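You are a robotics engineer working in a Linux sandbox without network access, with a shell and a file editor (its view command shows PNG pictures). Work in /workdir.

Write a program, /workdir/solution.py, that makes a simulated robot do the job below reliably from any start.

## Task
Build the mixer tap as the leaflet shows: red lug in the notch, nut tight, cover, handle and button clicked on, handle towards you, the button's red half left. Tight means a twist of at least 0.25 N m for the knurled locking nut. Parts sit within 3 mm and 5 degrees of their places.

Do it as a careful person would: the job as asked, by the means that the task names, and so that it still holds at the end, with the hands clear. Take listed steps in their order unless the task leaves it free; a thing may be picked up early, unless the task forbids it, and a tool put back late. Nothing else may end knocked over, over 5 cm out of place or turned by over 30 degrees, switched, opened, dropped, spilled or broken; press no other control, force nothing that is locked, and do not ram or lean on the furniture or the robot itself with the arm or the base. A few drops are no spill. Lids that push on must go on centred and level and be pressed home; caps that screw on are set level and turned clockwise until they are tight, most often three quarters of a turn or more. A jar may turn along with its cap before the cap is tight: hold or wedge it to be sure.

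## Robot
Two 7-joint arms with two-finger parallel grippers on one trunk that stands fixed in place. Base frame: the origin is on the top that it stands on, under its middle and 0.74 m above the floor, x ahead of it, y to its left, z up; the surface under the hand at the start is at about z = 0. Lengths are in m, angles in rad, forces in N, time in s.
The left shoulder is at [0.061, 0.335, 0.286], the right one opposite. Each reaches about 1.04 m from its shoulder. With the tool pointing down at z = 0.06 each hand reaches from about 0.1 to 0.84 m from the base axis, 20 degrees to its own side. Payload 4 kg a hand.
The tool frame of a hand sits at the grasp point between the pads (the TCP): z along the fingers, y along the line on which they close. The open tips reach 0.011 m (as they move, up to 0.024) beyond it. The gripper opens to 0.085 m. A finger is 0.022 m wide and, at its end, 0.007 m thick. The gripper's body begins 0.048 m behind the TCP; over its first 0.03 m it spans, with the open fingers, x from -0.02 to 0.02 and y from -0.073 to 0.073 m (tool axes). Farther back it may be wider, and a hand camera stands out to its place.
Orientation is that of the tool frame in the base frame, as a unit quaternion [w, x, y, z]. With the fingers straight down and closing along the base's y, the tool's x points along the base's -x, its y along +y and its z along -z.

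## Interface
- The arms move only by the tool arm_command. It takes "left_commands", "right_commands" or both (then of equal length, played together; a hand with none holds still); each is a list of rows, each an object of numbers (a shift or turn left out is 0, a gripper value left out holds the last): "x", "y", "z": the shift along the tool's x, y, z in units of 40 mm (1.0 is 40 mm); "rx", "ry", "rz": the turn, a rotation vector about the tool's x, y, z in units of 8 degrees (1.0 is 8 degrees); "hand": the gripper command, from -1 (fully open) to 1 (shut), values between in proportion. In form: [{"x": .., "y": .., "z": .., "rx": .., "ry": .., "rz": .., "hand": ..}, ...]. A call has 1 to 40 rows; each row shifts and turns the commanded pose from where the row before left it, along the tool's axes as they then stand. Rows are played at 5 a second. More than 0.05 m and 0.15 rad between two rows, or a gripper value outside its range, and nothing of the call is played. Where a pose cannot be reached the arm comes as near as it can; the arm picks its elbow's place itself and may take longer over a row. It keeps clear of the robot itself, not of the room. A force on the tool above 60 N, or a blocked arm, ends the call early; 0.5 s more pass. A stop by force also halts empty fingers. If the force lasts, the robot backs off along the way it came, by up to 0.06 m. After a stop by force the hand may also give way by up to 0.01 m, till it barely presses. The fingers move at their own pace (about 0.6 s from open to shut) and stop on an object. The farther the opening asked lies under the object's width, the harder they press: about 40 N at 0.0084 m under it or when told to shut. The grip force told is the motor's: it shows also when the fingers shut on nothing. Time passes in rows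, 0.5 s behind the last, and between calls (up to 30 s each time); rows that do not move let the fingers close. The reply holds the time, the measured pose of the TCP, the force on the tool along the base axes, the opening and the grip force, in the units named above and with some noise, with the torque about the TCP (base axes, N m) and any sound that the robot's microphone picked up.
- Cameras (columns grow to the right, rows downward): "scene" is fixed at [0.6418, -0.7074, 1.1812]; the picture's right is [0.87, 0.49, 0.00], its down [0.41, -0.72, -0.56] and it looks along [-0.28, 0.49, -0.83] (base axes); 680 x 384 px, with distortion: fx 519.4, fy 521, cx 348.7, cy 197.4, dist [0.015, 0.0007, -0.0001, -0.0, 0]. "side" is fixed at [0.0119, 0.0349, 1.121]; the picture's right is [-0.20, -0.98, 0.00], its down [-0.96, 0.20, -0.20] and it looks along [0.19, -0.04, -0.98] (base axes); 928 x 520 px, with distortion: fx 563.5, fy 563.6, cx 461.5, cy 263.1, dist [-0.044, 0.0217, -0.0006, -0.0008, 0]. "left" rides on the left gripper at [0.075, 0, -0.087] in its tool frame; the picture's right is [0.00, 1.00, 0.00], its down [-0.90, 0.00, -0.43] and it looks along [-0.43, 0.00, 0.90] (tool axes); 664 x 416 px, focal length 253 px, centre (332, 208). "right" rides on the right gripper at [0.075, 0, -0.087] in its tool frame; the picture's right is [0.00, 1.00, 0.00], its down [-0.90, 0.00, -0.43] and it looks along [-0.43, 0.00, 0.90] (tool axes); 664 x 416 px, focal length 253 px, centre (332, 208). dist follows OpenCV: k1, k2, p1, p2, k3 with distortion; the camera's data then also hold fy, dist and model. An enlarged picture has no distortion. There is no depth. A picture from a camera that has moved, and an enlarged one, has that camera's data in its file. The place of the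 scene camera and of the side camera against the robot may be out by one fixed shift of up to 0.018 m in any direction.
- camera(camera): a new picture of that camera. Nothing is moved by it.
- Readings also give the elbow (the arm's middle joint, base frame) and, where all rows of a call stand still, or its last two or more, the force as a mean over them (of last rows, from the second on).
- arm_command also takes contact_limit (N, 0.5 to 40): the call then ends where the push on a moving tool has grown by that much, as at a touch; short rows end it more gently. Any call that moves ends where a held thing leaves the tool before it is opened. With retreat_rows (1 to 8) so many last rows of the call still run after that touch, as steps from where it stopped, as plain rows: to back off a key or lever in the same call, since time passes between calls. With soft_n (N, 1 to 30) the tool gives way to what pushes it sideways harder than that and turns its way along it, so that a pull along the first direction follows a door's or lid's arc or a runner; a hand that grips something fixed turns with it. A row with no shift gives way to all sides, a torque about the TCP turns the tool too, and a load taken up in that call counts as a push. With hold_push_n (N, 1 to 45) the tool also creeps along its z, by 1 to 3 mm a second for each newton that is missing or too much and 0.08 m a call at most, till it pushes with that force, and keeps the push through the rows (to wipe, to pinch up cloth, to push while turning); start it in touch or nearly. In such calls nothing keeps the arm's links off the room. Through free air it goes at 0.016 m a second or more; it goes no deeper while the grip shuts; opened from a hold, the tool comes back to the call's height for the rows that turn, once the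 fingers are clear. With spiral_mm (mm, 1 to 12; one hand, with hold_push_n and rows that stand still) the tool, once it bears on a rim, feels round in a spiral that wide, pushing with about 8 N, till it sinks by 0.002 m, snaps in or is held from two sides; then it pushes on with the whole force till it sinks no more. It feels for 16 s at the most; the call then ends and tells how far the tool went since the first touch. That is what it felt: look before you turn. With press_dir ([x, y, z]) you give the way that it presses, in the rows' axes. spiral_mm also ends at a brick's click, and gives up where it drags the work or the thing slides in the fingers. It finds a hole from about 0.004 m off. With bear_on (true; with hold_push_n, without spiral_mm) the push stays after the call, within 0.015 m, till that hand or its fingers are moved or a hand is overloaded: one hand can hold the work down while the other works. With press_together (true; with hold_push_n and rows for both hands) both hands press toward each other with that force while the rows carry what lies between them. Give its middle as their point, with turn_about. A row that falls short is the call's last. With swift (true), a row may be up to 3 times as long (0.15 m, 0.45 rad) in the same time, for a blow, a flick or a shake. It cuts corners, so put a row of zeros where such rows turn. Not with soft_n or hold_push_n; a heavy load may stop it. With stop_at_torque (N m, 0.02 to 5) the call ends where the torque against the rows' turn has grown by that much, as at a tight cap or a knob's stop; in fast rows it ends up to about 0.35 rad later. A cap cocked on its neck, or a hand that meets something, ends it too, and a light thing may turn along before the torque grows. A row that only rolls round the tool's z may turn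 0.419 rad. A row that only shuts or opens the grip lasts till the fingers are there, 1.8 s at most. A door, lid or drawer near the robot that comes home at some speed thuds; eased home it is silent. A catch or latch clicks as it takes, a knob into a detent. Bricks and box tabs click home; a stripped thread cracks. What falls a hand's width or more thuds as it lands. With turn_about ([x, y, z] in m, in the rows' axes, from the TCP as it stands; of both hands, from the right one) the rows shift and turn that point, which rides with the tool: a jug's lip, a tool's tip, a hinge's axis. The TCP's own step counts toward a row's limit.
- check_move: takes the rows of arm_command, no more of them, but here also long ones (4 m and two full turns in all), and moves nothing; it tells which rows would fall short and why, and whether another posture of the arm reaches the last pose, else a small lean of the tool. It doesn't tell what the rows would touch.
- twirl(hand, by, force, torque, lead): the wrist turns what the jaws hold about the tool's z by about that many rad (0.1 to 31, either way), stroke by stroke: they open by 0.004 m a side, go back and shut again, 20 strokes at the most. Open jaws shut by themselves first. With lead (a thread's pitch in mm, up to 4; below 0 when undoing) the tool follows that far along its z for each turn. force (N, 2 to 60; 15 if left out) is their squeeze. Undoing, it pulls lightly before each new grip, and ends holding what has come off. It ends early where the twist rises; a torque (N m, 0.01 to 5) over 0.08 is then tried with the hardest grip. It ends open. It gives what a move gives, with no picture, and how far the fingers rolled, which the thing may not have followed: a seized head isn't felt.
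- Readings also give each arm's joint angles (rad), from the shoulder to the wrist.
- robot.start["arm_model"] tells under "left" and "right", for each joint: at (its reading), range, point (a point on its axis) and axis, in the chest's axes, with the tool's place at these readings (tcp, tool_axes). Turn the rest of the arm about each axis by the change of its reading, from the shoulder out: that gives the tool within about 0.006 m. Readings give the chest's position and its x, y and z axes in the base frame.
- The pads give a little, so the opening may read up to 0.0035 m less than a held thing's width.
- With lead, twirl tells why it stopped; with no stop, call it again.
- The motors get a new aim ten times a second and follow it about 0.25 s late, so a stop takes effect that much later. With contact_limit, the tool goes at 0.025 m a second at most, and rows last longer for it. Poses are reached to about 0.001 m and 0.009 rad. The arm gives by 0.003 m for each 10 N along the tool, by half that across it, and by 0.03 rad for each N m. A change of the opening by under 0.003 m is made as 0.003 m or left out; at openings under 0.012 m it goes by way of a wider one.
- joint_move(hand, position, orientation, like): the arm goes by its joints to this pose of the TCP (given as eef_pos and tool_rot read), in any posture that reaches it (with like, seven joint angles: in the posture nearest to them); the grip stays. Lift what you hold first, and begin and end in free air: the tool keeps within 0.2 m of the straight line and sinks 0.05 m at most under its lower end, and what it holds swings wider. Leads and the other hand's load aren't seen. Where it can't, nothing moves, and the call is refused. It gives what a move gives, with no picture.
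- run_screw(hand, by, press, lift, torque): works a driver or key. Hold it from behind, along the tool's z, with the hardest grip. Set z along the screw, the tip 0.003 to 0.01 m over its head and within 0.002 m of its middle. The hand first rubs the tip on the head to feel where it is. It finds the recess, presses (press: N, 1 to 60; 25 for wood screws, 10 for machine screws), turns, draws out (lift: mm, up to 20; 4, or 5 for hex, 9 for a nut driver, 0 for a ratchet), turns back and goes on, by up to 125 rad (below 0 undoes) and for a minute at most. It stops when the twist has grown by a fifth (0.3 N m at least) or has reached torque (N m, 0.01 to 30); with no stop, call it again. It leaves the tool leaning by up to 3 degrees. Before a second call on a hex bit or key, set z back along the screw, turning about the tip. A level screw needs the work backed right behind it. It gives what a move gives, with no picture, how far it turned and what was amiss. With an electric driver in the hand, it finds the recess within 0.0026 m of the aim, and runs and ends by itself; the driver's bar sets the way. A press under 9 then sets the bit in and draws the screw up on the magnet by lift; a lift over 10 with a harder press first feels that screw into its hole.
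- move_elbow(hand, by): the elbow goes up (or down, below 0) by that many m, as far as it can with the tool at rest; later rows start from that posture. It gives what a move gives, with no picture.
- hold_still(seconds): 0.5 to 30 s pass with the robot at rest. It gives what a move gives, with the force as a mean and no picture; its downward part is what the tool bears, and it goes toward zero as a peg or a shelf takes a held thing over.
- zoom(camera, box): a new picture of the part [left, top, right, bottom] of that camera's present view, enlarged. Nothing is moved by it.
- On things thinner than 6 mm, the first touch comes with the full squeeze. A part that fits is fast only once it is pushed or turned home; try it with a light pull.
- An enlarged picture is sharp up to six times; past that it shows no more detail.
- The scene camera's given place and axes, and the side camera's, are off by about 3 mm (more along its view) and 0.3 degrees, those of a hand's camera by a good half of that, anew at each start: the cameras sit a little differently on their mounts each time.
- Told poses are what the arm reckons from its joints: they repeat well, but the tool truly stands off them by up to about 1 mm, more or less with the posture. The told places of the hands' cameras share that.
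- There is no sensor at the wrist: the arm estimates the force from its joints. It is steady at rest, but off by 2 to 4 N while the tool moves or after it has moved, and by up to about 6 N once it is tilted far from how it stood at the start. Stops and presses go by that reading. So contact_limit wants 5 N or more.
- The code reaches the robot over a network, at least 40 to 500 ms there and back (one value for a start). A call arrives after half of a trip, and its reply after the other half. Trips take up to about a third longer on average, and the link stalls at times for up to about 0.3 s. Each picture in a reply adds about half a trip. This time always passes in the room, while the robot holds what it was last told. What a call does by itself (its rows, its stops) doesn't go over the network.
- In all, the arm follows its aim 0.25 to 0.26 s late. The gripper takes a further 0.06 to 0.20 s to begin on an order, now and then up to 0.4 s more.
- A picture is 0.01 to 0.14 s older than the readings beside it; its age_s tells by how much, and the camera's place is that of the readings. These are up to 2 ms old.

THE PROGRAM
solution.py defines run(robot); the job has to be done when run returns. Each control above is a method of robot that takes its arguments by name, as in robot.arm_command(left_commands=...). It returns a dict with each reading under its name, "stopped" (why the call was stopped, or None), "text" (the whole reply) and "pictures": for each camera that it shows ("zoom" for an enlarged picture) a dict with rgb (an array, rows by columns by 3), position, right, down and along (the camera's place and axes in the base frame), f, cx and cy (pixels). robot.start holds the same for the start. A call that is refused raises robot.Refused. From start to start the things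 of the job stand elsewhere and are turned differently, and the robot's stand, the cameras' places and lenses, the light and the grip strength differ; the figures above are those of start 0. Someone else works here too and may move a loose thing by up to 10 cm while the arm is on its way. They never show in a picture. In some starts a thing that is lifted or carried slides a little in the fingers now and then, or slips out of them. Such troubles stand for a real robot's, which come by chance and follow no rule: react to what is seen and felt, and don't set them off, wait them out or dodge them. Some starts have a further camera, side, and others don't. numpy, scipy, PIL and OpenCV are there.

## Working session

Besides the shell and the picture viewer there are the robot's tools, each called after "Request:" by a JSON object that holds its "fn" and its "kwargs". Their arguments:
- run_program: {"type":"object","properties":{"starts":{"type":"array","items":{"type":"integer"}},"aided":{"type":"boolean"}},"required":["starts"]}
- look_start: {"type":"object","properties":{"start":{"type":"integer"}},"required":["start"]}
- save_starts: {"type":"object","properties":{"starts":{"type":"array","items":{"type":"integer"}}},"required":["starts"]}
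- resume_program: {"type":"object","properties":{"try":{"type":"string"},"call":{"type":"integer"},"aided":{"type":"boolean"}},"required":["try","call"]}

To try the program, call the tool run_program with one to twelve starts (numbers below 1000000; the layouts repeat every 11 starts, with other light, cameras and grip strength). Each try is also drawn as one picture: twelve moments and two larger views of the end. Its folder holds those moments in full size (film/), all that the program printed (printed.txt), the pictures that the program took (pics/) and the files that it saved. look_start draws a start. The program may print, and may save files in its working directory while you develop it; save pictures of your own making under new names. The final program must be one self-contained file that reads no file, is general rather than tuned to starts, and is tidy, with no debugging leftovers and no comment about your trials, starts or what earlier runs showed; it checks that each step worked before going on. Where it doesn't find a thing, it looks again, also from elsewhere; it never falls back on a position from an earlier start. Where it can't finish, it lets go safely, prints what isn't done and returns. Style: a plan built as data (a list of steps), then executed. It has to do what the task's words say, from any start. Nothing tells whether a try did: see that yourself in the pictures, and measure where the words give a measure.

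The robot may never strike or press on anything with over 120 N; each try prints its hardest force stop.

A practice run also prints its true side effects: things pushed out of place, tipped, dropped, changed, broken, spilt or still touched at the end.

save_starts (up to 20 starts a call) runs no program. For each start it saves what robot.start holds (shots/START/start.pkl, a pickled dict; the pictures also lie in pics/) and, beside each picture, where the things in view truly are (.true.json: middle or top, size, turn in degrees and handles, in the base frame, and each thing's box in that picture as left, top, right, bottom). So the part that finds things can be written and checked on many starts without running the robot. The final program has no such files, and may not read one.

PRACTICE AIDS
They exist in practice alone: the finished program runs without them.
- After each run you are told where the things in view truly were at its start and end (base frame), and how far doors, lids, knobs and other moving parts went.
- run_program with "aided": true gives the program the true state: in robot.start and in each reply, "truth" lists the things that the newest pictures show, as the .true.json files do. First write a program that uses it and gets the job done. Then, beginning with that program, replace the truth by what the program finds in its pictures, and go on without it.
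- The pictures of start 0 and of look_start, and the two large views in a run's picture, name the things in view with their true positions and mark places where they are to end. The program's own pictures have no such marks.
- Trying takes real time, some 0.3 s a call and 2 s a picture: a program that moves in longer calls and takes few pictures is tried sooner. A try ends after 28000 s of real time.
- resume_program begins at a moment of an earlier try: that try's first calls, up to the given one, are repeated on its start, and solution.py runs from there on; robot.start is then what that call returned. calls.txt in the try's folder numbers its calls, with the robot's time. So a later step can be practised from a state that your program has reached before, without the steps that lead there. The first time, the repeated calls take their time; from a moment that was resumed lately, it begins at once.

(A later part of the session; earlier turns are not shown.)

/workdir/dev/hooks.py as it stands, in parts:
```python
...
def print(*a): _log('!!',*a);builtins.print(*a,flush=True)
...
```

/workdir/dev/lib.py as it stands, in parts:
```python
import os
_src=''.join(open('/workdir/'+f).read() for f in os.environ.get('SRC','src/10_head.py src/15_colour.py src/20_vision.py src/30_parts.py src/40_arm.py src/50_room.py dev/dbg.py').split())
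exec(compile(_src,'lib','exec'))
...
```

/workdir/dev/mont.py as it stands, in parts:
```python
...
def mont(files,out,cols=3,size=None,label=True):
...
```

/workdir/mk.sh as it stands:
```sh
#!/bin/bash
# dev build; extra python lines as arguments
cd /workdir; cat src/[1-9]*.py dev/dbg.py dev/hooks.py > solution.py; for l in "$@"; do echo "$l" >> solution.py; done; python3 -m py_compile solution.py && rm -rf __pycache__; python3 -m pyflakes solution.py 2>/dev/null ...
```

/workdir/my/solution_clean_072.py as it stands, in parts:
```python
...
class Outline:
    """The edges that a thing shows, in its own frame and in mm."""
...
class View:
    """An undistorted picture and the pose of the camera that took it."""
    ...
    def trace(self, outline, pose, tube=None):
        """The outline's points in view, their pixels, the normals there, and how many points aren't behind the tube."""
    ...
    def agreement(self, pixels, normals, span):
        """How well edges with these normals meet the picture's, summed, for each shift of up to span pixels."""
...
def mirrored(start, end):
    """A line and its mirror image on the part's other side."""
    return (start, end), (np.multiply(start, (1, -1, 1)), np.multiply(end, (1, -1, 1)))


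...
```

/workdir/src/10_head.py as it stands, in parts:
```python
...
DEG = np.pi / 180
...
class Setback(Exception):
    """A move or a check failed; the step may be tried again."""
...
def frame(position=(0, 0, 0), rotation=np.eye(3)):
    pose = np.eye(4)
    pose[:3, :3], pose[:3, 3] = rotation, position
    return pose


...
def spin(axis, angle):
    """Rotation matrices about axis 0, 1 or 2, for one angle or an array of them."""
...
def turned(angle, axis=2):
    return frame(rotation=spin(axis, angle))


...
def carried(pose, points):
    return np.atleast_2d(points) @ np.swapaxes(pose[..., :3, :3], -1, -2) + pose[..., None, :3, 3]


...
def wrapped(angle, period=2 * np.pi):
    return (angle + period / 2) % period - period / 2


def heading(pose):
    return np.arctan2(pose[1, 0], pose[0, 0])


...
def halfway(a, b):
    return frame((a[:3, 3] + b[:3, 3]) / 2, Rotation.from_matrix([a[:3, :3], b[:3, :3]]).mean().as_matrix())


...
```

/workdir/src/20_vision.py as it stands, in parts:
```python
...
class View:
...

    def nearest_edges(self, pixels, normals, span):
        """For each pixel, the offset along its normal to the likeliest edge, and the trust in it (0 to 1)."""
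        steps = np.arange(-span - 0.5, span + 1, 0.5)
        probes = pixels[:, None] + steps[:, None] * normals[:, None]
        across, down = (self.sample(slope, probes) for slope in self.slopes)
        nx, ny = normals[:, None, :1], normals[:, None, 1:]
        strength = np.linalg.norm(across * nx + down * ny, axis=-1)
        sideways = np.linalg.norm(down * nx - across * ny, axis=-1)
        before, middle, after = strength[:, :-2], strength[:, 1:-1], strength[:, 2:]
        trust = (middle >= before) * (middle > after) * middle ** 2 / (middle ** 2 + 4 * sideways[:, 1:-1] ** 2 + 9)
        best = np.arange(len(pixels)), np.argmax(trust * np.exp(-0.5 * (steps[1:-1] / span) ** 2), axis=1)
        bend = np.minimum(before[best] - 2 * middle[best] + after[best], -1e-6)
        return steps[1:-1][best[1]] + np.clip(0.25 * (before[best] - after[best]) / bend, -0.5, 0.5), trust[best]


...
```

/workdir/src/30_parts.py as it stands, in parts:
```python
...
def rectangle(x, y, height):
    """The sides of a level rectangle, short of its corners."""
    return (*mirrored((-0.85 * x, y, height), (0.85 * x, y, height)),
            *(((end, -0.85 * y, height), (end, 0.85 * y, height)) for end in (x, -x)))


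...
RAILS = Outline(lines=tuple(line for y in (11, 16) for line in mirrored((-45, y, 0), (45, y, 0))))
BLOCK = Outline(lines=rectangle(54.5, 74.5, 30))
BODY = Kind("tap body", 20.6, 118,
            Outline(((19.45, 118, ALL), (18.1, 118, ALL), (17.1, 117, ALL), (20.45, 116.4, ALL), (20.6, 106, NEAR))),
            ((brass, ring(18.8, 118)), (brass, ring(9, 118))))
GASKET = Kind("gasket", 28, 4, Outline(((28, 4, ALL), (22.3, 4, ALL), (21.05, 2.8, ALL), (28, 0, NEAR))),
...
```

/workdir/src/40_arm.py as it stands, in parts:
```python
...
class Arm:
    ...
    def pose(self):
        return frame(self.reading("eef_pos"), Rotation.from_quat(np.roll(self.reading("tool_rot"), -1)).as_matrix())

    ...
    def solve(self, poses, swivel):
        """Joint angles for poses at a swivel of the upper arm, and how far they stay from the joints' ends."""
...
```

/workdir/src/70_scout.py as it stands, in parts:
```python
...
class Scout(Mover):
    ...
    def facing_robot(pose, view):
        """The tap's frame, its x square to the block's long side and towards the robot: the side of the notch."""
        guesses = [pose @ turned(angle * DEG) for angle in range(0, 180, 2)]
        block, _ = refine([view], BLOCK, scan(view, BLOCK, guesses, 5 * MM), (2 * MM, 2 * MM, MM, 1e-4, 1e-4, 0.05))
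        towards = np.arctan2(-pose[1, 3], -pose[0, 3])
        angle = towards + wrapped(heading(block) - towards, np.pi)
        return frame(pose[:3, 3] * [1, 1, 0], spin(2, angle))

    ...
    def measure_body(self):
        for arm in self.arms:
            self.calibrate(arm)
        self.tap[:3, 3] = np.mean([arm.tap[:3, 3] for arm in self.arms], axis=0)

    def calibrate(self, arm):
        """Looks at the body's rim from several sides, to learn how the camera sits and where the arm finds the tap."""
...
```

```bash
cd /workdir && cat src/70_scout.py src/75_seeker.py
```

```text
# ---------------------------------------------------------------- knowing where things are

STATIONS = (((0.25, -0.14), 180), ((0.25, -0.14), 0), ((0.27, 0.26), 180), ((0.27, 0.26), 0))
MORE_STATIONS = (((0.2, 0.45), 0), ((0.12, 0.17), 0), ((0.12, -0.17), 0), ((0.25, -0.45), 0), ((0.25, 0.05), 90),
                 ((0.25, 0.05), -90), ((0.42, 0.45), 180), ((0.42, -0.35), 180), ((0.38, 0.05), 180),
                 ((0.0, 0.17), 90), ((0.0, -0.17), -90), ((0.1, 0.55), -90), ((0.1, -0.55), 90))
STATION_HEIGHT = 0.36


@dataclass(frozen=True, eq=False)
class Seat:
    """Where a part goes: the heights of its underside (mm) as it meets the tap and when home, and its turn."""
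    kind: Kind
    meets: float
    home: float
    turn: float = 0
    press: float = 45       # the opening of the fingers when their tips press it down

    def on(self, tap):
        return raised(tap @ turned(self.turn * DEG), self.home * MM)


@dataclass(eq=False)
class Part:
    """What is known of one part."""
    seat: Seat
    kind: Kind
    pose: np.ndarray = None         # None while it is held or lost
    last_place: np.ndarray = None
    mounted: bool = False
    clicked: bool = False
    covered: bool = False           # by the parts above it
    askew: bool = False             # it lies in none of the ways that KINDS describes
    misfits: int = 0

    @property
    def name(self):
        return self.kind.name

    def lose(self, place):
        self.pose, self.last_place, self.mounted, self.askew = None, place, False, False

    def pillars(self):
        if self.pose is None:
            return np.zeros((0, 8))
        ends = carried(self.pose, [(0, 0, 0), (0, 0, self.kind.height * MM)])
        radius = self.kind.radius * MM + np.linalg.norm(np.diff(ends[:, :2], axis=0)) / 2
        return np.vstack([pillar(ends.mean(0), radius, *np.sort(ends[:, 2])),
                          pillars_of(carried_balls(self.pose, self.kind.limb_balls))])


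class Scout(Mover):
    """Finds the tap and the parts."""

    def __init__(self, robot, seats):
        super().__init__(robot)
        self.parts, self.tap = {seat: Part(seat, seat.kind) for seat in seats}, None
        self.woodwork, self.brackets = [], []
        self.failures = []      # tool poses at which a grip didn't get the part

    def loose(self):
        return [part for part in self.parts.values() if not part.mounted]

    def unseen(self):
        return [part for part in self.loose() if part.pose is None]

    def things(self, but=None, stack=True):
        """The tap's body and the parts; without the stack, only the limbs of what is mounted."""
        with_body = stack and self.tap is not None
        body = [pillar(self.tap[:3, 3], BODY.radius * MM, 0, BODY.height * MM)] if with_body else []
        return np.vstack(body + [part.pillars()[int(part.mounted and not stack):]
                                 for part in self.parts.values() if part is not but])

    def pillars(self, but=None, stack=True):
        return np.vstack([self.frame_parts, *self.woodwork, *self.brackets, self.things(but, stack)])

    def stack_height(self):
        tops = [part.seat.home + part.kind.height for part in self.parts.values() if part.mounted]
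        return max([BODY.height, *tops]) * MM

    def look_down(self, place, yaw):
        """A view from above at a station, by whichever arm gets there best."""
        dx, dy, turn = grid((0, -0.04, 0.04), (0, -0.04, 0.04), np.array([0, -15, 15, -40, 40]) * DEG)
        poses = hands_down(np.column_stack([place[0] + dx, place[1] + dy, np.full(len(dx), STATION_HEIGHT)]),
                           yaw * DEG + turn)[:, None]
        hand, bias = hand_balls(FULL_OPENING), 10 * np.hypot(dx, dy) + 2 * np.abs(turn)
        arm = self.take(route for arm in self.arms
                        for route in routes(arm, poses, hand, self.frame_parts, self.room, bias)).arm
        if arm.opening < FULL_OPENING - 5 * MM:
            arm.set_opening(FULL_OPENING)
        wide = arm.picture()
        self.room.add(wide)
        return View.from_above([wide] + arm.tiles())

    def scour(self, stations):
        """Yields the view from each station that can be reached, once the loose parts that show have been noted."""
        found = [Sighting(part.kind, part.pose, 0.55, part.pose[:3, 3] + UP)
                 for part in self.loose() if part.pose is not None]
        for station in stations:
            try:
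                view = self.look_down(*station)
            except Setback:
                continue
            names = [part.name for part in self.loose()] + [BODY.name] * (self.tap is None)
            found += [each for each in sightings(view, names) if not self.through_tap(each)]
            self.note(agreed(found, names), view)
            yield view

    def through_tap(self, sighting):
        return (self.tap is not None and sighting.kind is not BODY
                and sighting.miss(carried(self.tap, bar((0, 0, 0.06), (0, 0, 0.12)))) < 15 * MM)

    def note(self, seen, view):
        """Gives each sighting to the tap, or to the nearest loose part of its sort."""
        waiting = self.loose()
        for sighting in seen:
            if sighting.kind is BODY:
                self.tap = self.facing_robot(sighting.pose, view)
                continue
            part = min((part for part in waiting if part.name == sighting.kind.name),
                       key=lambda part: 0.04 if part.pose is None else apart(part.pose, sighting.pose)[0])
            part.askew &= sighting.pose is part.pose
            part.kind, part.pose = sighting.kind, sighting.pose
            waiting.remove(part)

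    @staticmethod
    def facing_robot(pose, view):
        """The tap's frame, its x square to the block's long side and towards the robot: the side of the notch."""
        guesses = [pose @ turned(angle * DEG) for angle in range(0, 180, 2)]
        block, _ = refine([view], BLOCK, scan(view, BLOCK, guesses, 5 * MM), (2 * MM, 2 * MM, MM, 1e-4, 1e-4, 0.05))
        towards = np.arctan2(-pose[1, 3], -pose[0, 3])
        angle = towards + wrapped(heading(block) - towards, np.pi)
        return frame(pose[:3, 3] * [1, 1, 0], spin(2, angle))

    def survey(self):
        """Looks from the first stations, and from more of them while the tap or a part hasn't shown."""
        for count, _ in enumerate(self.scour(STATIONS + MORE_STATIONS), 1):
            self.note_fixtures()
            if count >= len(STATIONS) and self.tap is not None and not self.unseen():
                return
        if self.tap is None:
            raise Missing(f"not found: {BODY.name}")
        for part in self.unseen():
            part.lose(self.tap[:3, 3])

    def note_fixtures(self):
        """The rest under the thin rings, the tap's block, and the brackets that hold it."""
        self.woodwork = [pillar(part.pose[:3, 3], 3 * MM, 0, height, heading(part.pose), (0.042, width))
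                         for part in self.loose() if part.kind.rise == REST_HEIGHT
                         for height, width in ((0.012, 0.013), (0.006, 0.018))]
        if self.tap is not None:
            self.woodwork.append(pillar(self.tap[:3, 3], 3 * MM, 0, 0.03, heading(self.tap), (0.052, 0.072)))
            self.brackets = [pillar(place, 3 * MM, 0, 0.005, heading(self.tap), (0.009, 0.009))
                             for place in carried(self.tap, [(0, -0.085, 0), (0, 0.085, 0)])]
        self.room.leave_out(self.pillars())

    def measure_body(self):
        for arm in self.arms:
            self.calibrate(arm)
        self.tap[:3, 3] = np.mean([arm.tap[:3, 3] for arm in self.arms], axis=0)

    def calibrate(self, arm):
        """Looks at the body's rim from several sides, to learn how the camera sits and where the arm finds the tap."""
        tour = ((0, CARRY_HEIGHT), (0, 0.15), (55, 0.2), (110, 0.15), (110, 0.25))
        poses = np.array([[hands_down(self.tap[:3, 3] + UP * height, yaw + turn * DEG) for turn, height in tour]
                          for yaw in YAWS])
        route = self.take(routes(arm, poses, hand_balls(FULL_OPENING), self.pillars(), self.room))
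        arm.mount, body, cameras, rims = np.zeros(6), self.tap, [], []
        for pose in route.poses:
            arm.move(pose)
            view = arm.zoom(carried(body, BODY.top)[0], 0.036)
            body, quality = sighted(view, BODY, body, 10 * MM)
            if quality > 0.35:
                cameras.append(view.pose)
                rims.append(np.linalg.solve(view.pose, body @ np.append(BODY.top, 1))[:3])
        if len(rims) < 4:
            raise Setback("the rim of the tap body isn't clear to see")
        rims, cameras = np.array(rims), np.array(cameras)

        def misfit(guess):
            errors = (carried(cameras @ twist(guess[:6]), rims[:, None])[:, 0] - guess[6:]) / (0.002 * rims[:, 2:])
            return np.hstack([errors.ravel(), guess[:3] / (2 * MM), guess[3:6] / 0.003, (guess[8] - BODY.top[2]) / MM])

        fit = least_squares(misfit, np.append(np.zeros(6), self.tap[:3, 3] + BODY.top), x_scale=MM, loss="soft_l1")
        arm.mount, arm.tap = fit.x[:6], frame(fit.x[6:] - BODY.top, self.tap[:3, :3])

    def look_closely(self, arm, part):
        """Renews the part's pose from a close picture; tells whether it lies as it was thought to."""
        before, lay = part.pose, part.kind
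        view = arm.zoom(carried(before, lay.top)[0], 0.1 if lay.limb else (lay.radius + 22) * MM)
        flat = before @ np.linalg.inv(lay.stance)
        best = max((lying(view, kind, flat @ kind.stance, 14 * MM) for kind in KINDS if kind.name == lay.name),
                   key=lambda each: each.score)
        if best.score < 0.3:
            part.lose(before[:3, 3])
            return False
        part.kind, part.pose = best.kind, best.pose
        if not lay.marks and abs(wrapped(heading(best.pose) - heading(before))) > np.pi / 2:
            part.pose = part.pose @ turned(np.pi)
        distance, angle = apart(before, part.pose)
        return best.kind is lay and distance < 16 * MM and angle < 14 * DEG

    @staticmethod
    def still_there(arm, part):
        view = arm.zoom(carried(part.pose, part.kind.top)[0], (part.kind.radius + 22) * MM)
        return refine([view], part.kind.outline, part.pose, (MM, MM, MM, 0.01, 0.01, 0.01))[1] > 0.25

    def stand_over(self, tips, opening, bias=0.0, yaws=YAWS, aside=np.zeros(3)):
        """Sets a hand upright on the tap's axis, or aside from it, with its finger tips at this height."""
        choices = []
        for arm in self.arms:
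            tools = hands_down(arm.tap[:3, 3] + aside + UP * (tips + tip_reach(opening)), yaws)
            choices += routes(arm, np.stack([at_least(tools, CARRY_HEIGHT), tools], axis=1), hand_balls(opening),
                              self.pillars(stack=False), self.room, bias + 0.5 * (arm is not self.worker))
        route = self.take(choices)
        route.arm.set_opening(opening)
        route.arm.move(raised(route.poses[1], 0.02))
        route.arm.settle(route.poses[1])
        return route.arm

    def inspect(self, part, from_elsewhere=False):
        """Finds a part on the tap; returns how far it stands above its seat (mm) and is turned from it (degrees)."""
        seat, arm = part.seat, self.worker
        above = (self.stack_height() if part.covered else max(seat.home + seat.kind.height, BODY.height) * MM) + 0.05
        travel = (seat.meets - seat.home) * MM
        self.rise(arm, above)
        if arm.opening < 50 * MM:
            arm.set_opening(FULL_OPENING)
        for view_number in range(3):
            fresh = (view_number or from_elsewhere) * (np.abs(wrapped(YAWS - heading(arm.aim))) < 1)
            if fresh.any() or part.covered:
                along_limb = part.covered * np.abs(np.cos(YAWS - heading(self.tap)))
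                arm = self.stand_over(above, FULL_OPENING, 3 * (fresh + along_limb))
            expected = seat.on(arm.tap)
            view = arm.zoom(carried(raised(expected, 0.6 * travel), seat.kind.top)[0], 0.09 if seat.kind.limb else 0.05)
            pose, quality = (swivelled(view, seat.kind, expected) if part.covered
                             else seated(view, seat.kind, expected, travel + 8 * MM))
            if quality > seat.kind.sure:
                part.kind, part.pose, part.mounted = seat.kind, pose, True
                twisted = wrapped(heading(pose) - heading(expected)) if seat.kind.marks else 0
                return (pose[2, 3] - expected[2, 3]) / MM, twisted / DEG
        part.lose(self.tap[:3, 3])
        raise Setback(f"the {part.name} isn't to be seen on the tap")


# ---------------------------------------------------------------- finding a part that was lost

MOST_LOOKS = 24
CLEAR_FIT, FAINT_FIT = 0.58, 0.4
WIDE_BERTH = np.array([0, 0, 0, 1, 1, 0, 0, 0]) * 10 * MM       # added to a pillar


@dataclass
class Find:
    """How a part was seen to lie, and how clearly."""
    score: float = 0
    kind: Kind = None
    pose: np.ndarray = None
    askew: bool = True


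class Seeker(Scout):
    """Finds a part again that was moved or dropped, whichever way it lies now."""

    def find_parts(self):
        while self.unseen():
            self.find_again(self.unseen()[0])

    def find_again(self, part):
        """Looks on till the part is seen clearly; the longer it has looked, the fainter a fit will do."""
        best, eyes = Find(), []
        for count, spot in enumerate(islice(self.likely_spots(part), MOST_LOOKS)):
            with suppress(Setback):
                best = max(best, self.examine(part.seat.kind, spot, eyes), key=attrgetter("score"))
            if best.score > max(CLEAR_FIT - 0.008 * count, FAINT_FIT):
                break
        if best.score < FAINT_FIT:
            raise Missing(f"not found: {part.name}")
        part.kind, part.pose, part.askew = best.kind, best.pose, best.askew
        self.room.leave_out(self.pillars())

    def likely_spots(self, part):
        """Goes from station to station and yields the spots that are worth a close look, none more than twice."""
        place, given = part.last_place[:2], []
        towards = np.arctan2(place[1], place[0]) / DEG
        others = sorted(STATIONS + MORE_STATIONS, key=lambda station: np.linalg.norm(station[0] - place))
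        over_tap = np.linalg.norm(place - self.tap[:2, 3]) < 0.06
        on_tap = [self.tap[:3, 3] + UP * (self.stack_height() - 0.035)] * int(over_tap)
        for view in self.scour([(place, towards), (place, towards + 180), *others]):
            upright, part.pose = [] if part.pose is None else [part.pose[:3, 3] * [1, 1, 0]], None
            for spot in upright + self.odd_spots(view, part) + on_tap:
                if sum(np.linalg.norm(spot - other) < SPOT_REACH for other in given) < 2:
                    given.append(spot)
                    yield spot

    def odd_spots(self, view, part, count=2):
        """Places where a view from above shows edges and the part's colour, and nothing is known to stand."""
        small = view.shrunk(1 / 3)
        edged = cv2.dilate(np.linalg.norm(small.directions, axis=-1), np.ones((3, 3))) > 0.8
        pixels = np.argwhere(edged & (SOLIDS[part.name].colour(small.rgb) > 0.5))
        sights = balls([small.on_level(pixels[:, ::-1], height) for height in np.arange(0.003, 0.4, 0.012)], 0)
        known = np.vstack([self.frame_parts, *self.brackets, self.things(),
                           *(pillars_of(arm.all_balls(arm.joints)) for arm in self.arms)])
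        new = (self.room.gaps(sights) > 0).all(0)
        new[new] = (gaps(sights[:, new], known) > 4 * MM).all(0)
        marked, spots = np.zeros(edged.shape), []
        distances = np.linalg.norm((sights[0, new, :3] - part.last_place)[:, :2], axis=1)
        marked[tuple(pixels[new].T)] = 0.15 / np.hypot(0.15, distances)
        spread = np.hypot(part.kind.radius, part.kind.height / 2) / 3
        for _ in range(count):
            _, area, _, pixel = cv2.minMaxLoc(cv2.GaussianBlur(marked, (0, 0), spread) * 2 * np.pi * spread ** 2)
            if area > spread:
                spots.append(small.on_level(pixel, 0.02) * [1, 1, 0])
            cv2.circle(marked, pixel, int(1.5 * spread), 0, -1)
        return spots

    def look_round(self, spot, radius, earlier_eyes):
        """Close views of the spot from three sides, if possible from other places than the earlier ones."""
        asides = np.vstack([(0, 0, 0), circle(0.05, count=4), circle(0.1, count=6)])
        height, yaw, turn, side = grid((0.1, 0.14, 0.19), YAWS, np.array([100, 60, 30]) * DEG, range(len(asides)))
        places = spot + asides[side] + UP * height[:, None]
        lifts, turns, halts = np.outer((0.1, 0.05, *[0] * 9), UP), np.append((0, 0), np.linspace(0, 2, 9)), [2, 6, 10]
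        poses = hands_down(places[:, None] + lifts, yaw[:, None] + np.outer(turn, turns))
        poses[:, 0] = at_least(poses[:, 0], CARRY_HEIGHT)
        eyes = (poses[:, halts] @ CAMERA)[..., :3, 3]
        hidden = (gaps(balls(np.linspace(spot + UP * 0.05, eyes, 12), 5 * MM), self.things()) < 0).any(0)
        stale = gaps(balls(eyes, 0), pillars_of(balls(np.reshape(earlier_eyes, (-1, 3)), 0.03))) < 0
        bias = 8 * height - 1.5 * turn + 10 * np.linalg.norm(asides[side], axis=1) + (hidden + 0.4 * stale).sum(-1)
        route = self.take(route for arm in self.arms for route in routes(
            arm, poses, hand_balls(FULL_OPENING), self.pillars() + WIDE_BERTH, self.room,
            bias + 0.3 * (arm is not self.worker)))
        if route.arm.opening < FULL_OPENING - 5 * MM:
            route.arm.set_opening(FULL_OPENING)
        for pose in route.poses[halts]:
            route.arm.move(pose)
            yield route.arm.zoom(spot + UP * 0.02, radius)

    def supported(self, kind, pose):
        """Tells whether a part in this pose would lie in known space, and on the table or on some known thing."""
        corners = carried(pose, SOLIDS[kind.name].corners)
        nearest = min(corners[:, 2].min(), gaps(balls(corners, 0), np.vstack([self.things(), *self.woodwork])).min())
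        return nearest < 8 * MM and self.room.gaps(balls(carried(pose, kind.top / 2), 0))[0] > 0

    def examine(self, kind, spot, eyes):
        """Fits a part that lies on the spot or up to some 35 mm above it; adds the camera's places to eyes."""
        views = list(self.look_round(spot, 0.105 if kind.limb else kind.radius * MM + 0.045, eyes))
        eyes += [view.eye for view in views]
        tube = np.append(self.tap[:2, 3], [min(self.stack_height(), BODY.height * MM), 0.022])
        pose, quality = tumbled(views, kind, spot, spot[2] + np.arange(3) * 0.014, tube, self.things())
        if quality < FAINT_FIT or not self.supported(kind, pose):
            return Find()
        if any(apart(pose, failure)[0] < 0.045 for failure in self.failures):
            quality = max(quality - 0.1, FAINT_FIT)
        flat = frame(pose[:3, 3] * [1, 1, 0], spin(2, heading(pose)))
        usual = max((lying(view, lay, flat @ lay.stance, 3 * MM)
                     for lay in KINDS if lay.name == kind.name for view in views), key=attrgetter("score"))
        alike = apart(usual.pose, pose)[0] < 4 * MM and usual.pose[:3, 2] @ pose[:3, 2] > np.cos(8 * DEG)
        if alike and usual.score > 0.3:
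            return Find(max(quality, usual.score), usual.kind, usual.pose, askew=False)
        return Find(quality, kind, pose)
```

```bash
cd /workdir && cat src/35_fallen.py
```

```text
# ---------------------------------------------------------------- parts that fell

@dataclass(frozen=True)
class Waist(Grip):
    """A grip from any side, with the pads on the part at the height of tips."""
    leans: tuple = tuple(range(0, 181, 5))
    depths: tuple = (4, 8)              # by which the tips reach past that spot

    def poses(self):
        """Tool poses in the part's frame, and how far each has the part from the pads' best spot, in mm."""
        turns, leans, aside, depth = grid(np.array(self.turns) * DEG, np.unique(np.outer(self.leans, (-1, 1))) * DEG,
                                          (-7, 0, 7), self.depths)
        shifts = np.column_stack([aside, np.full(len(aside), self.offset), depth - tip_reach(self.width * MM) / MM])
        tools = hands_down(UP * self.tips * MM, turns, leans)
        tools[:, :3, 3] += (tools[:, :3, :3] @ shifts[..., None])[..., 0] * MM
        return tools, np.hypot(aside, 8 - depth)


@dataclass(frozen=True)
class Solid:
    """How a part looks, and where it can be held, whichever way up it lies."""
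    colour: object
    outline: Outline
    waists: tuple
    reversible: bool = False

    @cached_property
    def skin(self):
        """Points on the faces of the round body."""
        corners = np.array(self.outline.profile) * MM
        faces = zip(corners, np.roll(corners, -1, axis=0))
        rows = [np.linspace(start, end, int(np.linalg.norm(end - start) / (3.5 * MM)) + 2)[1:-1]
                for start, end in faces if start[0] or end[0]]
        return np.vstack([circle(*point, 24) for point in np.vstack(rows)])

    @cached_property
    def corners(self):
        return np.vstack([circle(*corner, 36) for corner in self.outline.profile] + list(self.outline.lines)) * MM

    def coloured(self, view, pose):
        """The share of the faces in sight that show the part's colour; metal may also mirror the table or a lamp."""
        def fitting(colours):
            mirror = table(colours) + glare(colours) if self.colour in (steel, yellow) else 0
            return np.minimum(self.colour(colours) + mirror, 1)

        shown = self.skin[~self.outline.hides(self.skin, carried(np.linalg.inv(pose), view.eye)[0])]
        return painted(view, ((fitting, shown / MM),), pose)

    def landings(self, tools, hand):
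        """For tool poses in the part's frame: its least tilted poses on the table that leave room for the hand."""
        slopes = np.arange(0, 181, 3)[:, None] * DEG
        ups = np.cos(slopes) * UP + np.sin(slopes) * unit(-tools[:, None, :3, 2] * [1, 1, 0] + [1e-9, 0, 0])
        spheres = carried_balls(tools, hand)
        hand_low = (ups @ np.swapaxes(spheres[..., :3], 1, 2) - TABLE_MARGIN * hand[:, 3]).min(-1)
        part_low = (ups @ self.corners[::3].T).min(-1)
        first = np.arange(len(tools)), np.argmax(hand_low > part_low - 5 * MM, axis=1)
        rotations = Rotation.from_rotvec(unit(np.cross(ups[first], UP)) * slopes[first[1]]).as_matrix()
        lows = np.minimum(hand_low, part_low)[first]
        return np.array([frame(-UP * low, rotation) for low, rotation in zip(lows, rotations)])


def flat_ring(radius, height):
    return Outline.of_body((22.3, 0), (radius, 0), (radius, height),
                           (22.3, height), (21.05, height - 1.2), (21.05, 1.2))


SOLIDS = {
    GASKET.name: Solid(black, flat_ring(28, 4),
                       (Waist(6.5, 2, leans=(0, 15, 30, 45), depths=(1, 2, 5), offset=24.5, play=10, felt=True),),
                       True),
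    PLINTH.name: Solid(steel, Outline.of_body((22.3, 0), (29, 0), (29, 10.1), (26, 13), (21.1, 13), (21.1, 1.2)),
                       (Waist(58, 5),)),
    SLIDE.name: Solid(white, flat_ring(26, 4.5), (Waist(52, 2.5, depths=(2, 5), felt=True),), True),
    SPOUT.name: Solid(steel, Outline.of_body((22.3, 0), (26.2, 0), (26.2, 50), (21.2, 50), (21.2, 1.2),
                                             rods=SPOUT.outline.rods), (Waist(52, 25), Waist(52, 42))),
    CARTRIDGE.name: Solid(lambda c: blue(c) + white(c) + red(c),
                          Outline.of_body((0, 0), (16.5, 0), (16.5, 40), (12, 40), (12, 55),
                                          (5.3, 55.8), (5.3, 72), (0, 72)),
                          (Waist(33, 24, leans=tuple(range(0, 136, 5))), Waist(24, 49, leans=tuple(range(0, 61, 5))))),
    NUT.name: Solid(yellow,
                    Outline.of_body((21.7, 0), (24.8, 0), (24.8, 14), (23.8, 15), (13, 15), (13, 12), (21, 12)),
                    (Waist(49.6, 7),)),
    DOME.name: Solid(steel, Outline.of_body((26.9, 0), (28.8, 0), (28.8, 18), (26.5, 20.5), (13.4, 24.5), (13.4, 15.5),
                                            (25.5, 15.5), (25.5, 1.4)), (Waist(57.6, 8),)),
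    HANDLE.name: Solid(steel,
                       Outline.of_body((0, 0), (19.8, 0), (19.8, 20.5), (4, 22), (4, 27.5), (0, 27.5),
                                       lines=LEVER + mirrored((26, 7, 14.3), (87, 7, 27.6)) + rectangle(4.7, 4.7, 0)),
                       (Waist(40, 10),)),
    BUTTON.name: Solid(lambda c: black(c) + red(c) + blue(c),
                       Outline.of_body((5.6, 0), (10, 0), (10, 9.5), (8.3, 11.5),
                                       (0, 11.5), (0, 8), (4.5, 8), (4.5, 1)),
                       (Waist(20, 4, felt=True),)),
}
SPOT_REACH = 28 * MM
LOOSE_FIT = (3 * MM, 3 * MM, 3 * MM, 0.15, 0.15, 0.15)
SMALL_SHIFTS = np.stack(np.meshgrid(*[np.linspace(-0.25, 0.25, 21)] * 3), axis=-1).reshape(21, -1, 3)
EVERY_WAY_UP = [frame(rotation=spin(2, turn) @ spin(1, slope)) for slope in np.arange(0, 181, 15) * DEG
                for turn in np.linspace(0, 2 * np.pi, max(1, round(24 * np.sin(slope))), endpoint=False)]


def vote(views, outline, guess, pivot, shifts, tube):
    """The guess, moved by the shift for which the views show most of its edges, and its score."""
    score = 0
    for view in views:
        _, pixels, normals, count = view.trace(outline, guess, tube)
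        moves = view.project(pivot + shifts) - view.project(pivot)
        span = int(np.abs(moves).max()) + 2
        score = score + view.sample(view.agreement(pixels, normals, span), moves + span) - 0.15 * count
    return score.max(), frame(shifts.reshape(-1, 3)[score.argmax()]) @ guess


def rough_poses(views, solid, spot, levels, tube):
    """Poses of the round body near the spot, the likeliest first, with its lowest point near one of the levels."""
    hub = Outline.of_body(*solid.outline.profile)
    step = np.linalg.norm(spot - views[0].eye) / views[0].f
    across = np.arange(-SPOT_REACH, SPOT_REACH, step)
    shifts = np.stack(np.meshgrid(across, across, np.arange(-5 * MM, 6 * MM, max(2 * step, 2 * MM))), axis=-1)
    votes = []
    for way_up, level in product(EVERY_WAY_UP, levels):
        centred = way_up @ frame(-solid.skin.mean(0))
        pivot = np.append(spot[:2], level + 2 * MM - carried(centred, solid.skin)[:, 2].min())
        if centred[2, 2] > -0.01 or not solid.reversible:
            votes.append(vote(views, hub, frame(pivot) @ centred, pivot, shifts.reshape(len(across), -1, 3), tube))
    distinct = []
    for _, pose in sorted(votes, key=itemgetter(0), reverse=True):
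        if all(pose[:3, 2] @ other[:3, 2] < 0.92 or apart(pose, other)[0] > 10 * step for other in distinct):
            distinct.append(pose)
            yield refine(views, hub, pose, LOOSE_FIT, tube)[0]


def tumbled(views, kind, spot, levels, tube, pillars):
    """Fits a part that lies any way up near the spot, above the table and outside the pillars."""
    solid, size = SOLIDS[kind.name], np.hypot(kind.radius, kind.height / 2) * MM
    coarse, finer = ([view.shrunk(min(1, pixels / size * np.linalg.norm(spot - view.eye) / view.f)) for view in views]
                     for pixels in (26, 52))
    limb, middle = replace(solid.outline, circles=solid.outline.circles[:1]), solid.skin.mean(0)

    def rated(guess):
        """The merit of the best fit near the guess, its pose, and the share of its edges that are seen."""
        guess = vote(finer, solid.outline, guess, carried(guess, middle)[0], SMALL_SHIFTS * size, tube)[1]
        guess = refine(finer, solid.outline, guess, LOOSE_FIT, tube)[0]
        fit, quality = refine(views, solid.outline, guess, LOOSE_FIT, tube)
        traces = [view.trace(solid.outline, fit, tube) for view in views]
        met, count = quality * sum(len(trace[0]) for trace in traces), max(sum(trace[3] for trace in traces), 120)
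        inside = gaps(balls(carried(fit, solid.skin), 0), pillars) < -2 * MM
        sunk = max(-carried(fit, solid.corners)[:, 2].min(), 0)
        colour = np.mean([solid.coloured(view, fit) for view in views])
        met *= ramp(inside.mean(), 0.35, 0.2) * ramp(sunk, 0.6 * size, 0.12 * size) * ramp(colour, 0.3, 0.5)
        return met - 0.2 * count, raised(fit, sunk), met / count

    fits = []
    for pose in islice(rough_poses(coarse, solid, spot, levels, tube), 32 if kind.limb else 12):
        if kind.limb:
            pose = max((vote(coarse, limb, pose @ turned(angle), pose[:3, 3], np.zeros((1, 1, 3)), tube)
                        for angle in np.arange(0, 360, 3) * DEG), key=itemgetter(0))[1]
        fits.append(rated(refine(coarse, solid.outline, pose, LOOSE_FIT, tube)[0]))
    nudges = [frame(middle) @ turned(angle * DEG, axis) @ frame(-middle) for axis in range(3) for angle in (-5, 5)]
    for count in (6, 3, 1):
        fits = [max([fit] + [rated(fit[1] @ nudge) for nudge in nudges], key=itemgetter(0))
                for fit in sorted(fits, key=itemgetter(0))[-count:]]
    return fits[0][1:]
```

```bash
cd /workdir && ls runs/072_start106 | head -30; python3 - <<'E'
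import sys,glob,pickle,cv2,numpy as np
sys.path.insert(0,'dev');from mont import mont
ims=[]
for r in ('072_start106','072_start103'):
    for f in sorted(glob.glob(f'runs/{r}/f*_sighted_tap.pkl'))[:5]:
        d=pickle.load(open(f,'rb'));im=d['rgb'][:,:,::-1];ims.append(np.ascontiguousarray(im[8:408,132:532]))
mont(ims,'my/m.png',5)
E
```

```text
calls.txt
f001_sighted_tap.jpg
f001_sighted_tap.pkl
f002_sighted_tap.jpg
f002_sighted_tap.pkl
f003_sighted_tap.jpg
f003_sighted_tap.pkl
f004_sighted_tap.jpg
f004_sighted_tap.pkl
f005_sighted_tap.jpg
f005_sighted_tap.pkl
f006_sighted_tap.jpg
f006_sighted_tap.pkl
f007_sighted_tap.jpg
f007_sighted_tap.pkl
f008_sighted_tap.jpg
f008_sighted_tap.pkl
f009_sighted_tap.jpg
f009_sighted_tap.pkl
f010_sighted_tap.jpg
f010_sighted_tap.pkl
f011_lying_gasket.jpg
f011_lying_gasket.pkl
f012_lying_gasket.jpg
f012_lying_gasket.pkl
f013_still_gasket.jpg
f014_gripped_gasket.jpg
f014_gripped_gasket.pkl
f015_gripped_gasket.jpg
f015_gripped_gasket.pkl
```

View /workdir/my/m.png

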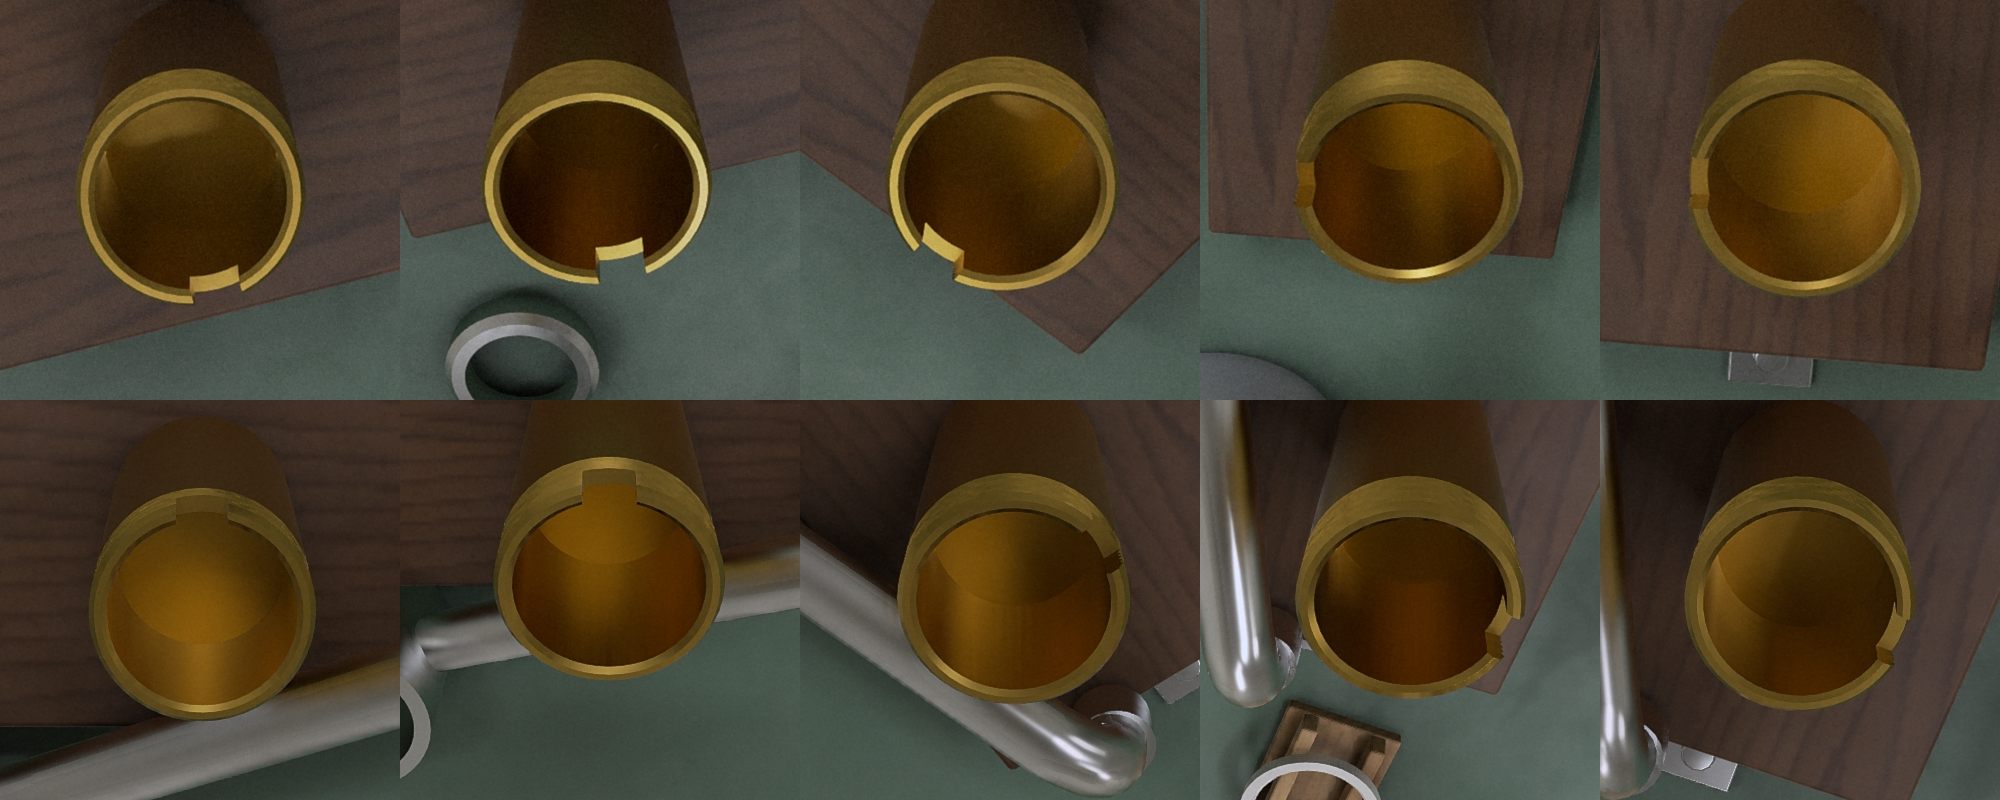

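```bash
cd /workdir && cat > dev/n1.py <<'E'
import sys,glob,pickle,numpy as np
exec(open('/workdir/my/solution_clean_072.py').read())
def load(r):
    out=[]
    for f in sorted(glob.glob(f'{r}/f*_sighted_tap.pkl'))[:10]:
        d=pickle.load(open(f,'rb'));out.append((View(d['rgb'].astype(np.float32),d['pose'],d['f'],d['centre']),d['fit'],d['q']))
    return out
def notch(w,d,xi=16.5,xo=19.8):
    return Outline(lines=tuple(l for a,b in (((xi,w,118),(xo,w,118)),((xi,w,118),(xi,w,118-d)),((xo,w,117),(xo,w,118-d)),((xi,w,118-d),(xo,w,118-d))) for l in mirrored(a,b)))
def score(view,ol,pose,span=1):
    _,px,n,c=view.trace(ol,pose);return view.agreement(px,n,span).max()/c
if __name__=='__main__':
    runs=sorted(glob.glob('runs/07[2]_*')+glob.glob('runs/06[346]_*'))
    data=[load(r) for r in runs[::3]]
    for w in (4,4.25,4.5,4.75,5):
        print(w,[round(float(np.mean([score(v,notch(w,d),P) for D in data for v,P,q in D])),2) for d in (2,3,3.5,4,4.5,5,6)])
E
python3 dev/n1.py
```

```text
4 [0.14, 0.15, 0.15, 0.15, 0.16, 0.17, 0.2]
4.25 [0.24, 0.25, 0.25, 0.25, 0.26, 0.28, 0.31]
4.5 [0.27, 0.29, 0.3, 0.3, 0.31, 0.33, 0.37]
4.75 [0.17, 0.19, 0.2, 0.21, 0.22, 0.24, 0.29]
5 [0.01, 0.04, 0.05, 0.06, 0.07, 0.1, 0.14]
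```

```bash
cd /workdir && cat > dev/n2.py <<'E'
exec(open('dev/n1.py').read().split("if __name__")[0])
runs=sorted(glob.glob('runs/07[2]_*')+glob.glob('runs/06[346]_*'))
data=[load(r) for r in runs[::4]]
for w in (4.3,4.4,4.5):
    print(w,[round(float(np.mean([score(v,notch(w,d),P) for D in data for v,P,q in D])),2) for d in (5.5,6,6.5,7,8,9)])
del data
rows=[]
for r in sorted(glob.glob('runs/0[4-9][0-9]_start*')):
    D=load(r)
    if len(D)<10: continue
    for half in (D[:5],D[5:]):
        s=[np.mean([score(v,notch(4.4,6),P@turned(a*DEG)) for v,P,q in half]) for a in (0,180,90,-90)]
        rows.append((s[0]-max(s[1:]),r,np.round(s,2)))
rows.sort(key=lambda x:x[0]);print(len(rows))
for x in rows[:6]+rows[-2:]: print(*x)
E
python3 dev/n2.py
```

```text
4.3 [0.3, 0.33, 0.33, 0.33, 0.29, 0.26]
4.4 [0.33, 0.36, 0.36, 0.37, 0.33, 0.3]
4.5 [0.33, 0.36, 0.37, 0.39, 0.35, 0.32]
240
0.305201799932279 runs/065_start10 [ 0.24 -0.15 -0.07 -0.09]
0.30946906318790035 runs/065_start10 [ 0.31 -0.16 -0.   -0.17]
0.3131285447823373 runs/055_start7 [ 0.24 -0.14 -0.09 -0.08]
0.3151731302863673 runs/056_start10 [ 0.24 -0.15 -0.08 -0.1 ]
0.3195917938884936 runs/063_start76 [ 0.29 -0.11 -0.03 -0.18]
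0.319859496543282 runs/060_start7 [ 0.24 -0.13 -0.09 -0.08]
0.5840734983745375 runs/063_start83 [ 0.44 -0.16 -0.16 -0.14]
0.5867631159330668 runs/055_start8 [ 0.45 -0.15 -0.16 -0.14]
```

```bash
cd /workdir && python3 - <<'E'
import sys;sys.path.insert(0,'dev')
def sub(p,a,b):
    s=open(p).read();assert s.count(a)==1,(p,a,s.count(a));open(p,'w').write(s.replace(a,b))
sub('src/30_parts.py','''BLOCK = Outline(lines=rectangle(54.5, 74.5, 30))
''','''BLOCK = Outline(lines=rectangle(54.5, 74.5, 30))
NOTCH_SIDE = ((16.5, 4.5, 118), (19.8, 4.5, 118), (19.8, 4.5, 111), (16.5, 4.5, 111), (16.5, 4.5, 118))
NOTCH = Outline(lines=tuple(line for ends in pairwise(NOTCH_SIDE) for line in mirrored(*ends)))
''')
sub('src/20_vision.py','''    def nearest_edges(self''','''    def likeness(self, outline, pose):
        """How well the picture's edges meet the outline in this pose, from -1 to 1."""
        _, pixels, normals, count = self.trace(outline, pose)
        return self.agreement(pixels, normals, 1).max() / count

    def nearest_edges(self''')
p='src/70_scout.py'
sub(p,'self.tap = self.facing_robot(sighting.pose, view)','self.tap = self.squared(sighting.pose, view)')
sub(p,'''    def facing_robot(pose, view):
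        """The tap's frame, its x square to the block's long side and towards the robot: the side of the notch."""''','''    def squared(pose, view):
        """The tap's frame, its x square to the long side of its block."""''')
sub(p,'''        towards = np.arctan2(-pose[1, 3], -pose[0, 3])
        angle = towards + wrapped(heading(block) - towards, np.pi)
        return frame(pose[:3, 3] * [1, 1, 0], spin(2, angle))
''','''        return frame(pose[:3, 3] * [1, 1, 0], spin(2, heading(block)))
''')
sub(p,'''    def measure_body(self):
        for arm in self.arms:
            self.calibrate(arm)
        self.tap[:3, 3] = np.mean([arm.tap[:3, 3] for arm in self.arms], axis=0)
''','''    def measure_body(self):
        """Finds the body's axis for each arm, and turns the tap's x to its front: the side of the notch."""
        fits = [fit for arm in self.arms for fit in self.calibrate(arm)]
        likeness = [np.mean([view.likeness(NOTCH, body @ turned(side)) for view, body in fits]) for side in (0, np.pi)]
        if max(likeness) < 0.05:
            raise Setback("the notch isn't clear to see")
        for arm in self.arms:
            arm.tap = arm.tap @ turned(np.pi * np.argmax(likeness))
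        self.tap = halfway(*(arm.tap for arm in self.arms))
''')
sub(p,'''        """Looks at the body's rim from several sides, to learn how the camera sits and where the arm finds the tap."""''',
'''        """Learns from views of the body how the camera sits and where the arm finds the tap; returns their fits."""''')
sub(p,'''        arm.mount, body, cameras, rims = np.zeros(6), self.tap, [], []
''','''        arm.mount, body, fits = np.zeros(6), self.tap, []
''')
sub(p,'''                cameras.append(view.pose)
                rims.append(np.linalg.solve(view.pose, body @ np.append(BODY.top, 1))[:3])
        if len(rims) < 4:
            raise Setback("the rim of the tap body isn't clear to see")
        rims, cameras = np.array(rims), np.array(cameras)
''','''                fits.append((view, body))
        if len(fits) < 4:
            raise Setback("the rim of the tap body isn't clear to see")
        cameras = np.array([view.pose for view, _ in fits])
        rims = np.array([carried(np.linalg.solve(view.pose, body), BODY.top)[0] for view, body in fits])
''')
sub(p,'''frame(fit.x[6:] - BODY.top, self.tap[:3, :3])
''','''frame(fit.x[6:] - BODY.top, self.tap[:3, :3])
        return fits
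''')
E
python3 dev/lint.py; ./mk.sh; cat > dev/n3.py <<'E'
import glob,pickle,numpy as np
exec(''.join(open(f).read() for f in sorted(glob.glob('src/[1-9]*.py'))))
rows=[]
for r in sorted(glob.glob('runs/0[4-9][0-9]_start*')):
    D=[]
    for f in sorted(glob.glob(f'{r}/f*_sighted_tap.pkl'))[:10]:
        d=pickle.load(open(f,'rb'))
        if d['q']>0.35: D.append((View(d['rgb'].astype(np.float32),d['pose'],d['f'],d['centre']),d['fit']))
    if len(D)<8: continue
    rows.append([np.mean([v.likeness(NOTCH,P@turned(a*DEG)) for v,P in D]) for a in (0,180,2,-2,4,-4)])
rows=np.array(rows);print(len(rows),rows.min(0).round(2),rows.max(0).round(2))
E
python3 dev/n3.py; cat runs/06[3-9]_start*/printed.txt runs/07[23]_start*/printed.txt | sort | uniq -c | sort -rn | head -40
```

```text
unused def run
2124 lines
120 [ 0.27 -0.13  0.11  0.1  -0.07 -0.07] [ 0.44 -0.    0.24  0.32  0.05  0.1 ]
     51 The tap is built.
      8 cartridge in, its red lug in the notch: the part slipped out of the fingers
      5 gasket on the body: the gasket isn't in the fingers
      4 spout on: the part slipped out of the fingers
      4 gasket on the body: the part slipped out of the fingers
      4 button clicked on, red half left: the button isn't clear to see in the fingers
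      3 plinth ring on the gasket: the part slipped out of the fingers
      3 nut tight: the part slipped out of the fingers
      2 handle clicked on, towards the robot: the part slipped out of the fingers
      2 gasket on the body: the gasket isn't to be seen on the tap
      2 gasket on the body: no hand gets at the gasket
      1 upper slide ring on: the part slipped out of the fingers
      1 spout on: the spout sits 2 mm high and 6 degrees round
      1 solution.py:2173: RuntimeWarning: invalid value encountered in arccos
      1 plinth ring on the gasket: the plinth ring isn't to be seen on the tap
      1 plinth ring on the gasket: the plinth ring isn't in the fingers
      1 gasket on the body: the gasket sits 80 mm high and 0 degrees round
      1 gasket on the body: the fingers met something on their way to the gasket
      1 gasket on the body: not found: gasket
      1 dome cover clicked on: the part slipped out of the fingers
      1 Not done: gasket on the body; plinth ring on the gasket; lower slide ring on; room made for the spout; spout on; upper slide ring on; cartridge in, its red lug in the notch; nut tight; spout towards the robot; dome cover clicked on; handle clicked on, towards the robot; button clicked on, red half left; spout still towards the robot
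      1   z=T[:3,2];return f"yaw {heading(T)/DEG:.0f} lean {np.arccos(-z[2])/DEG:.0f}"
```

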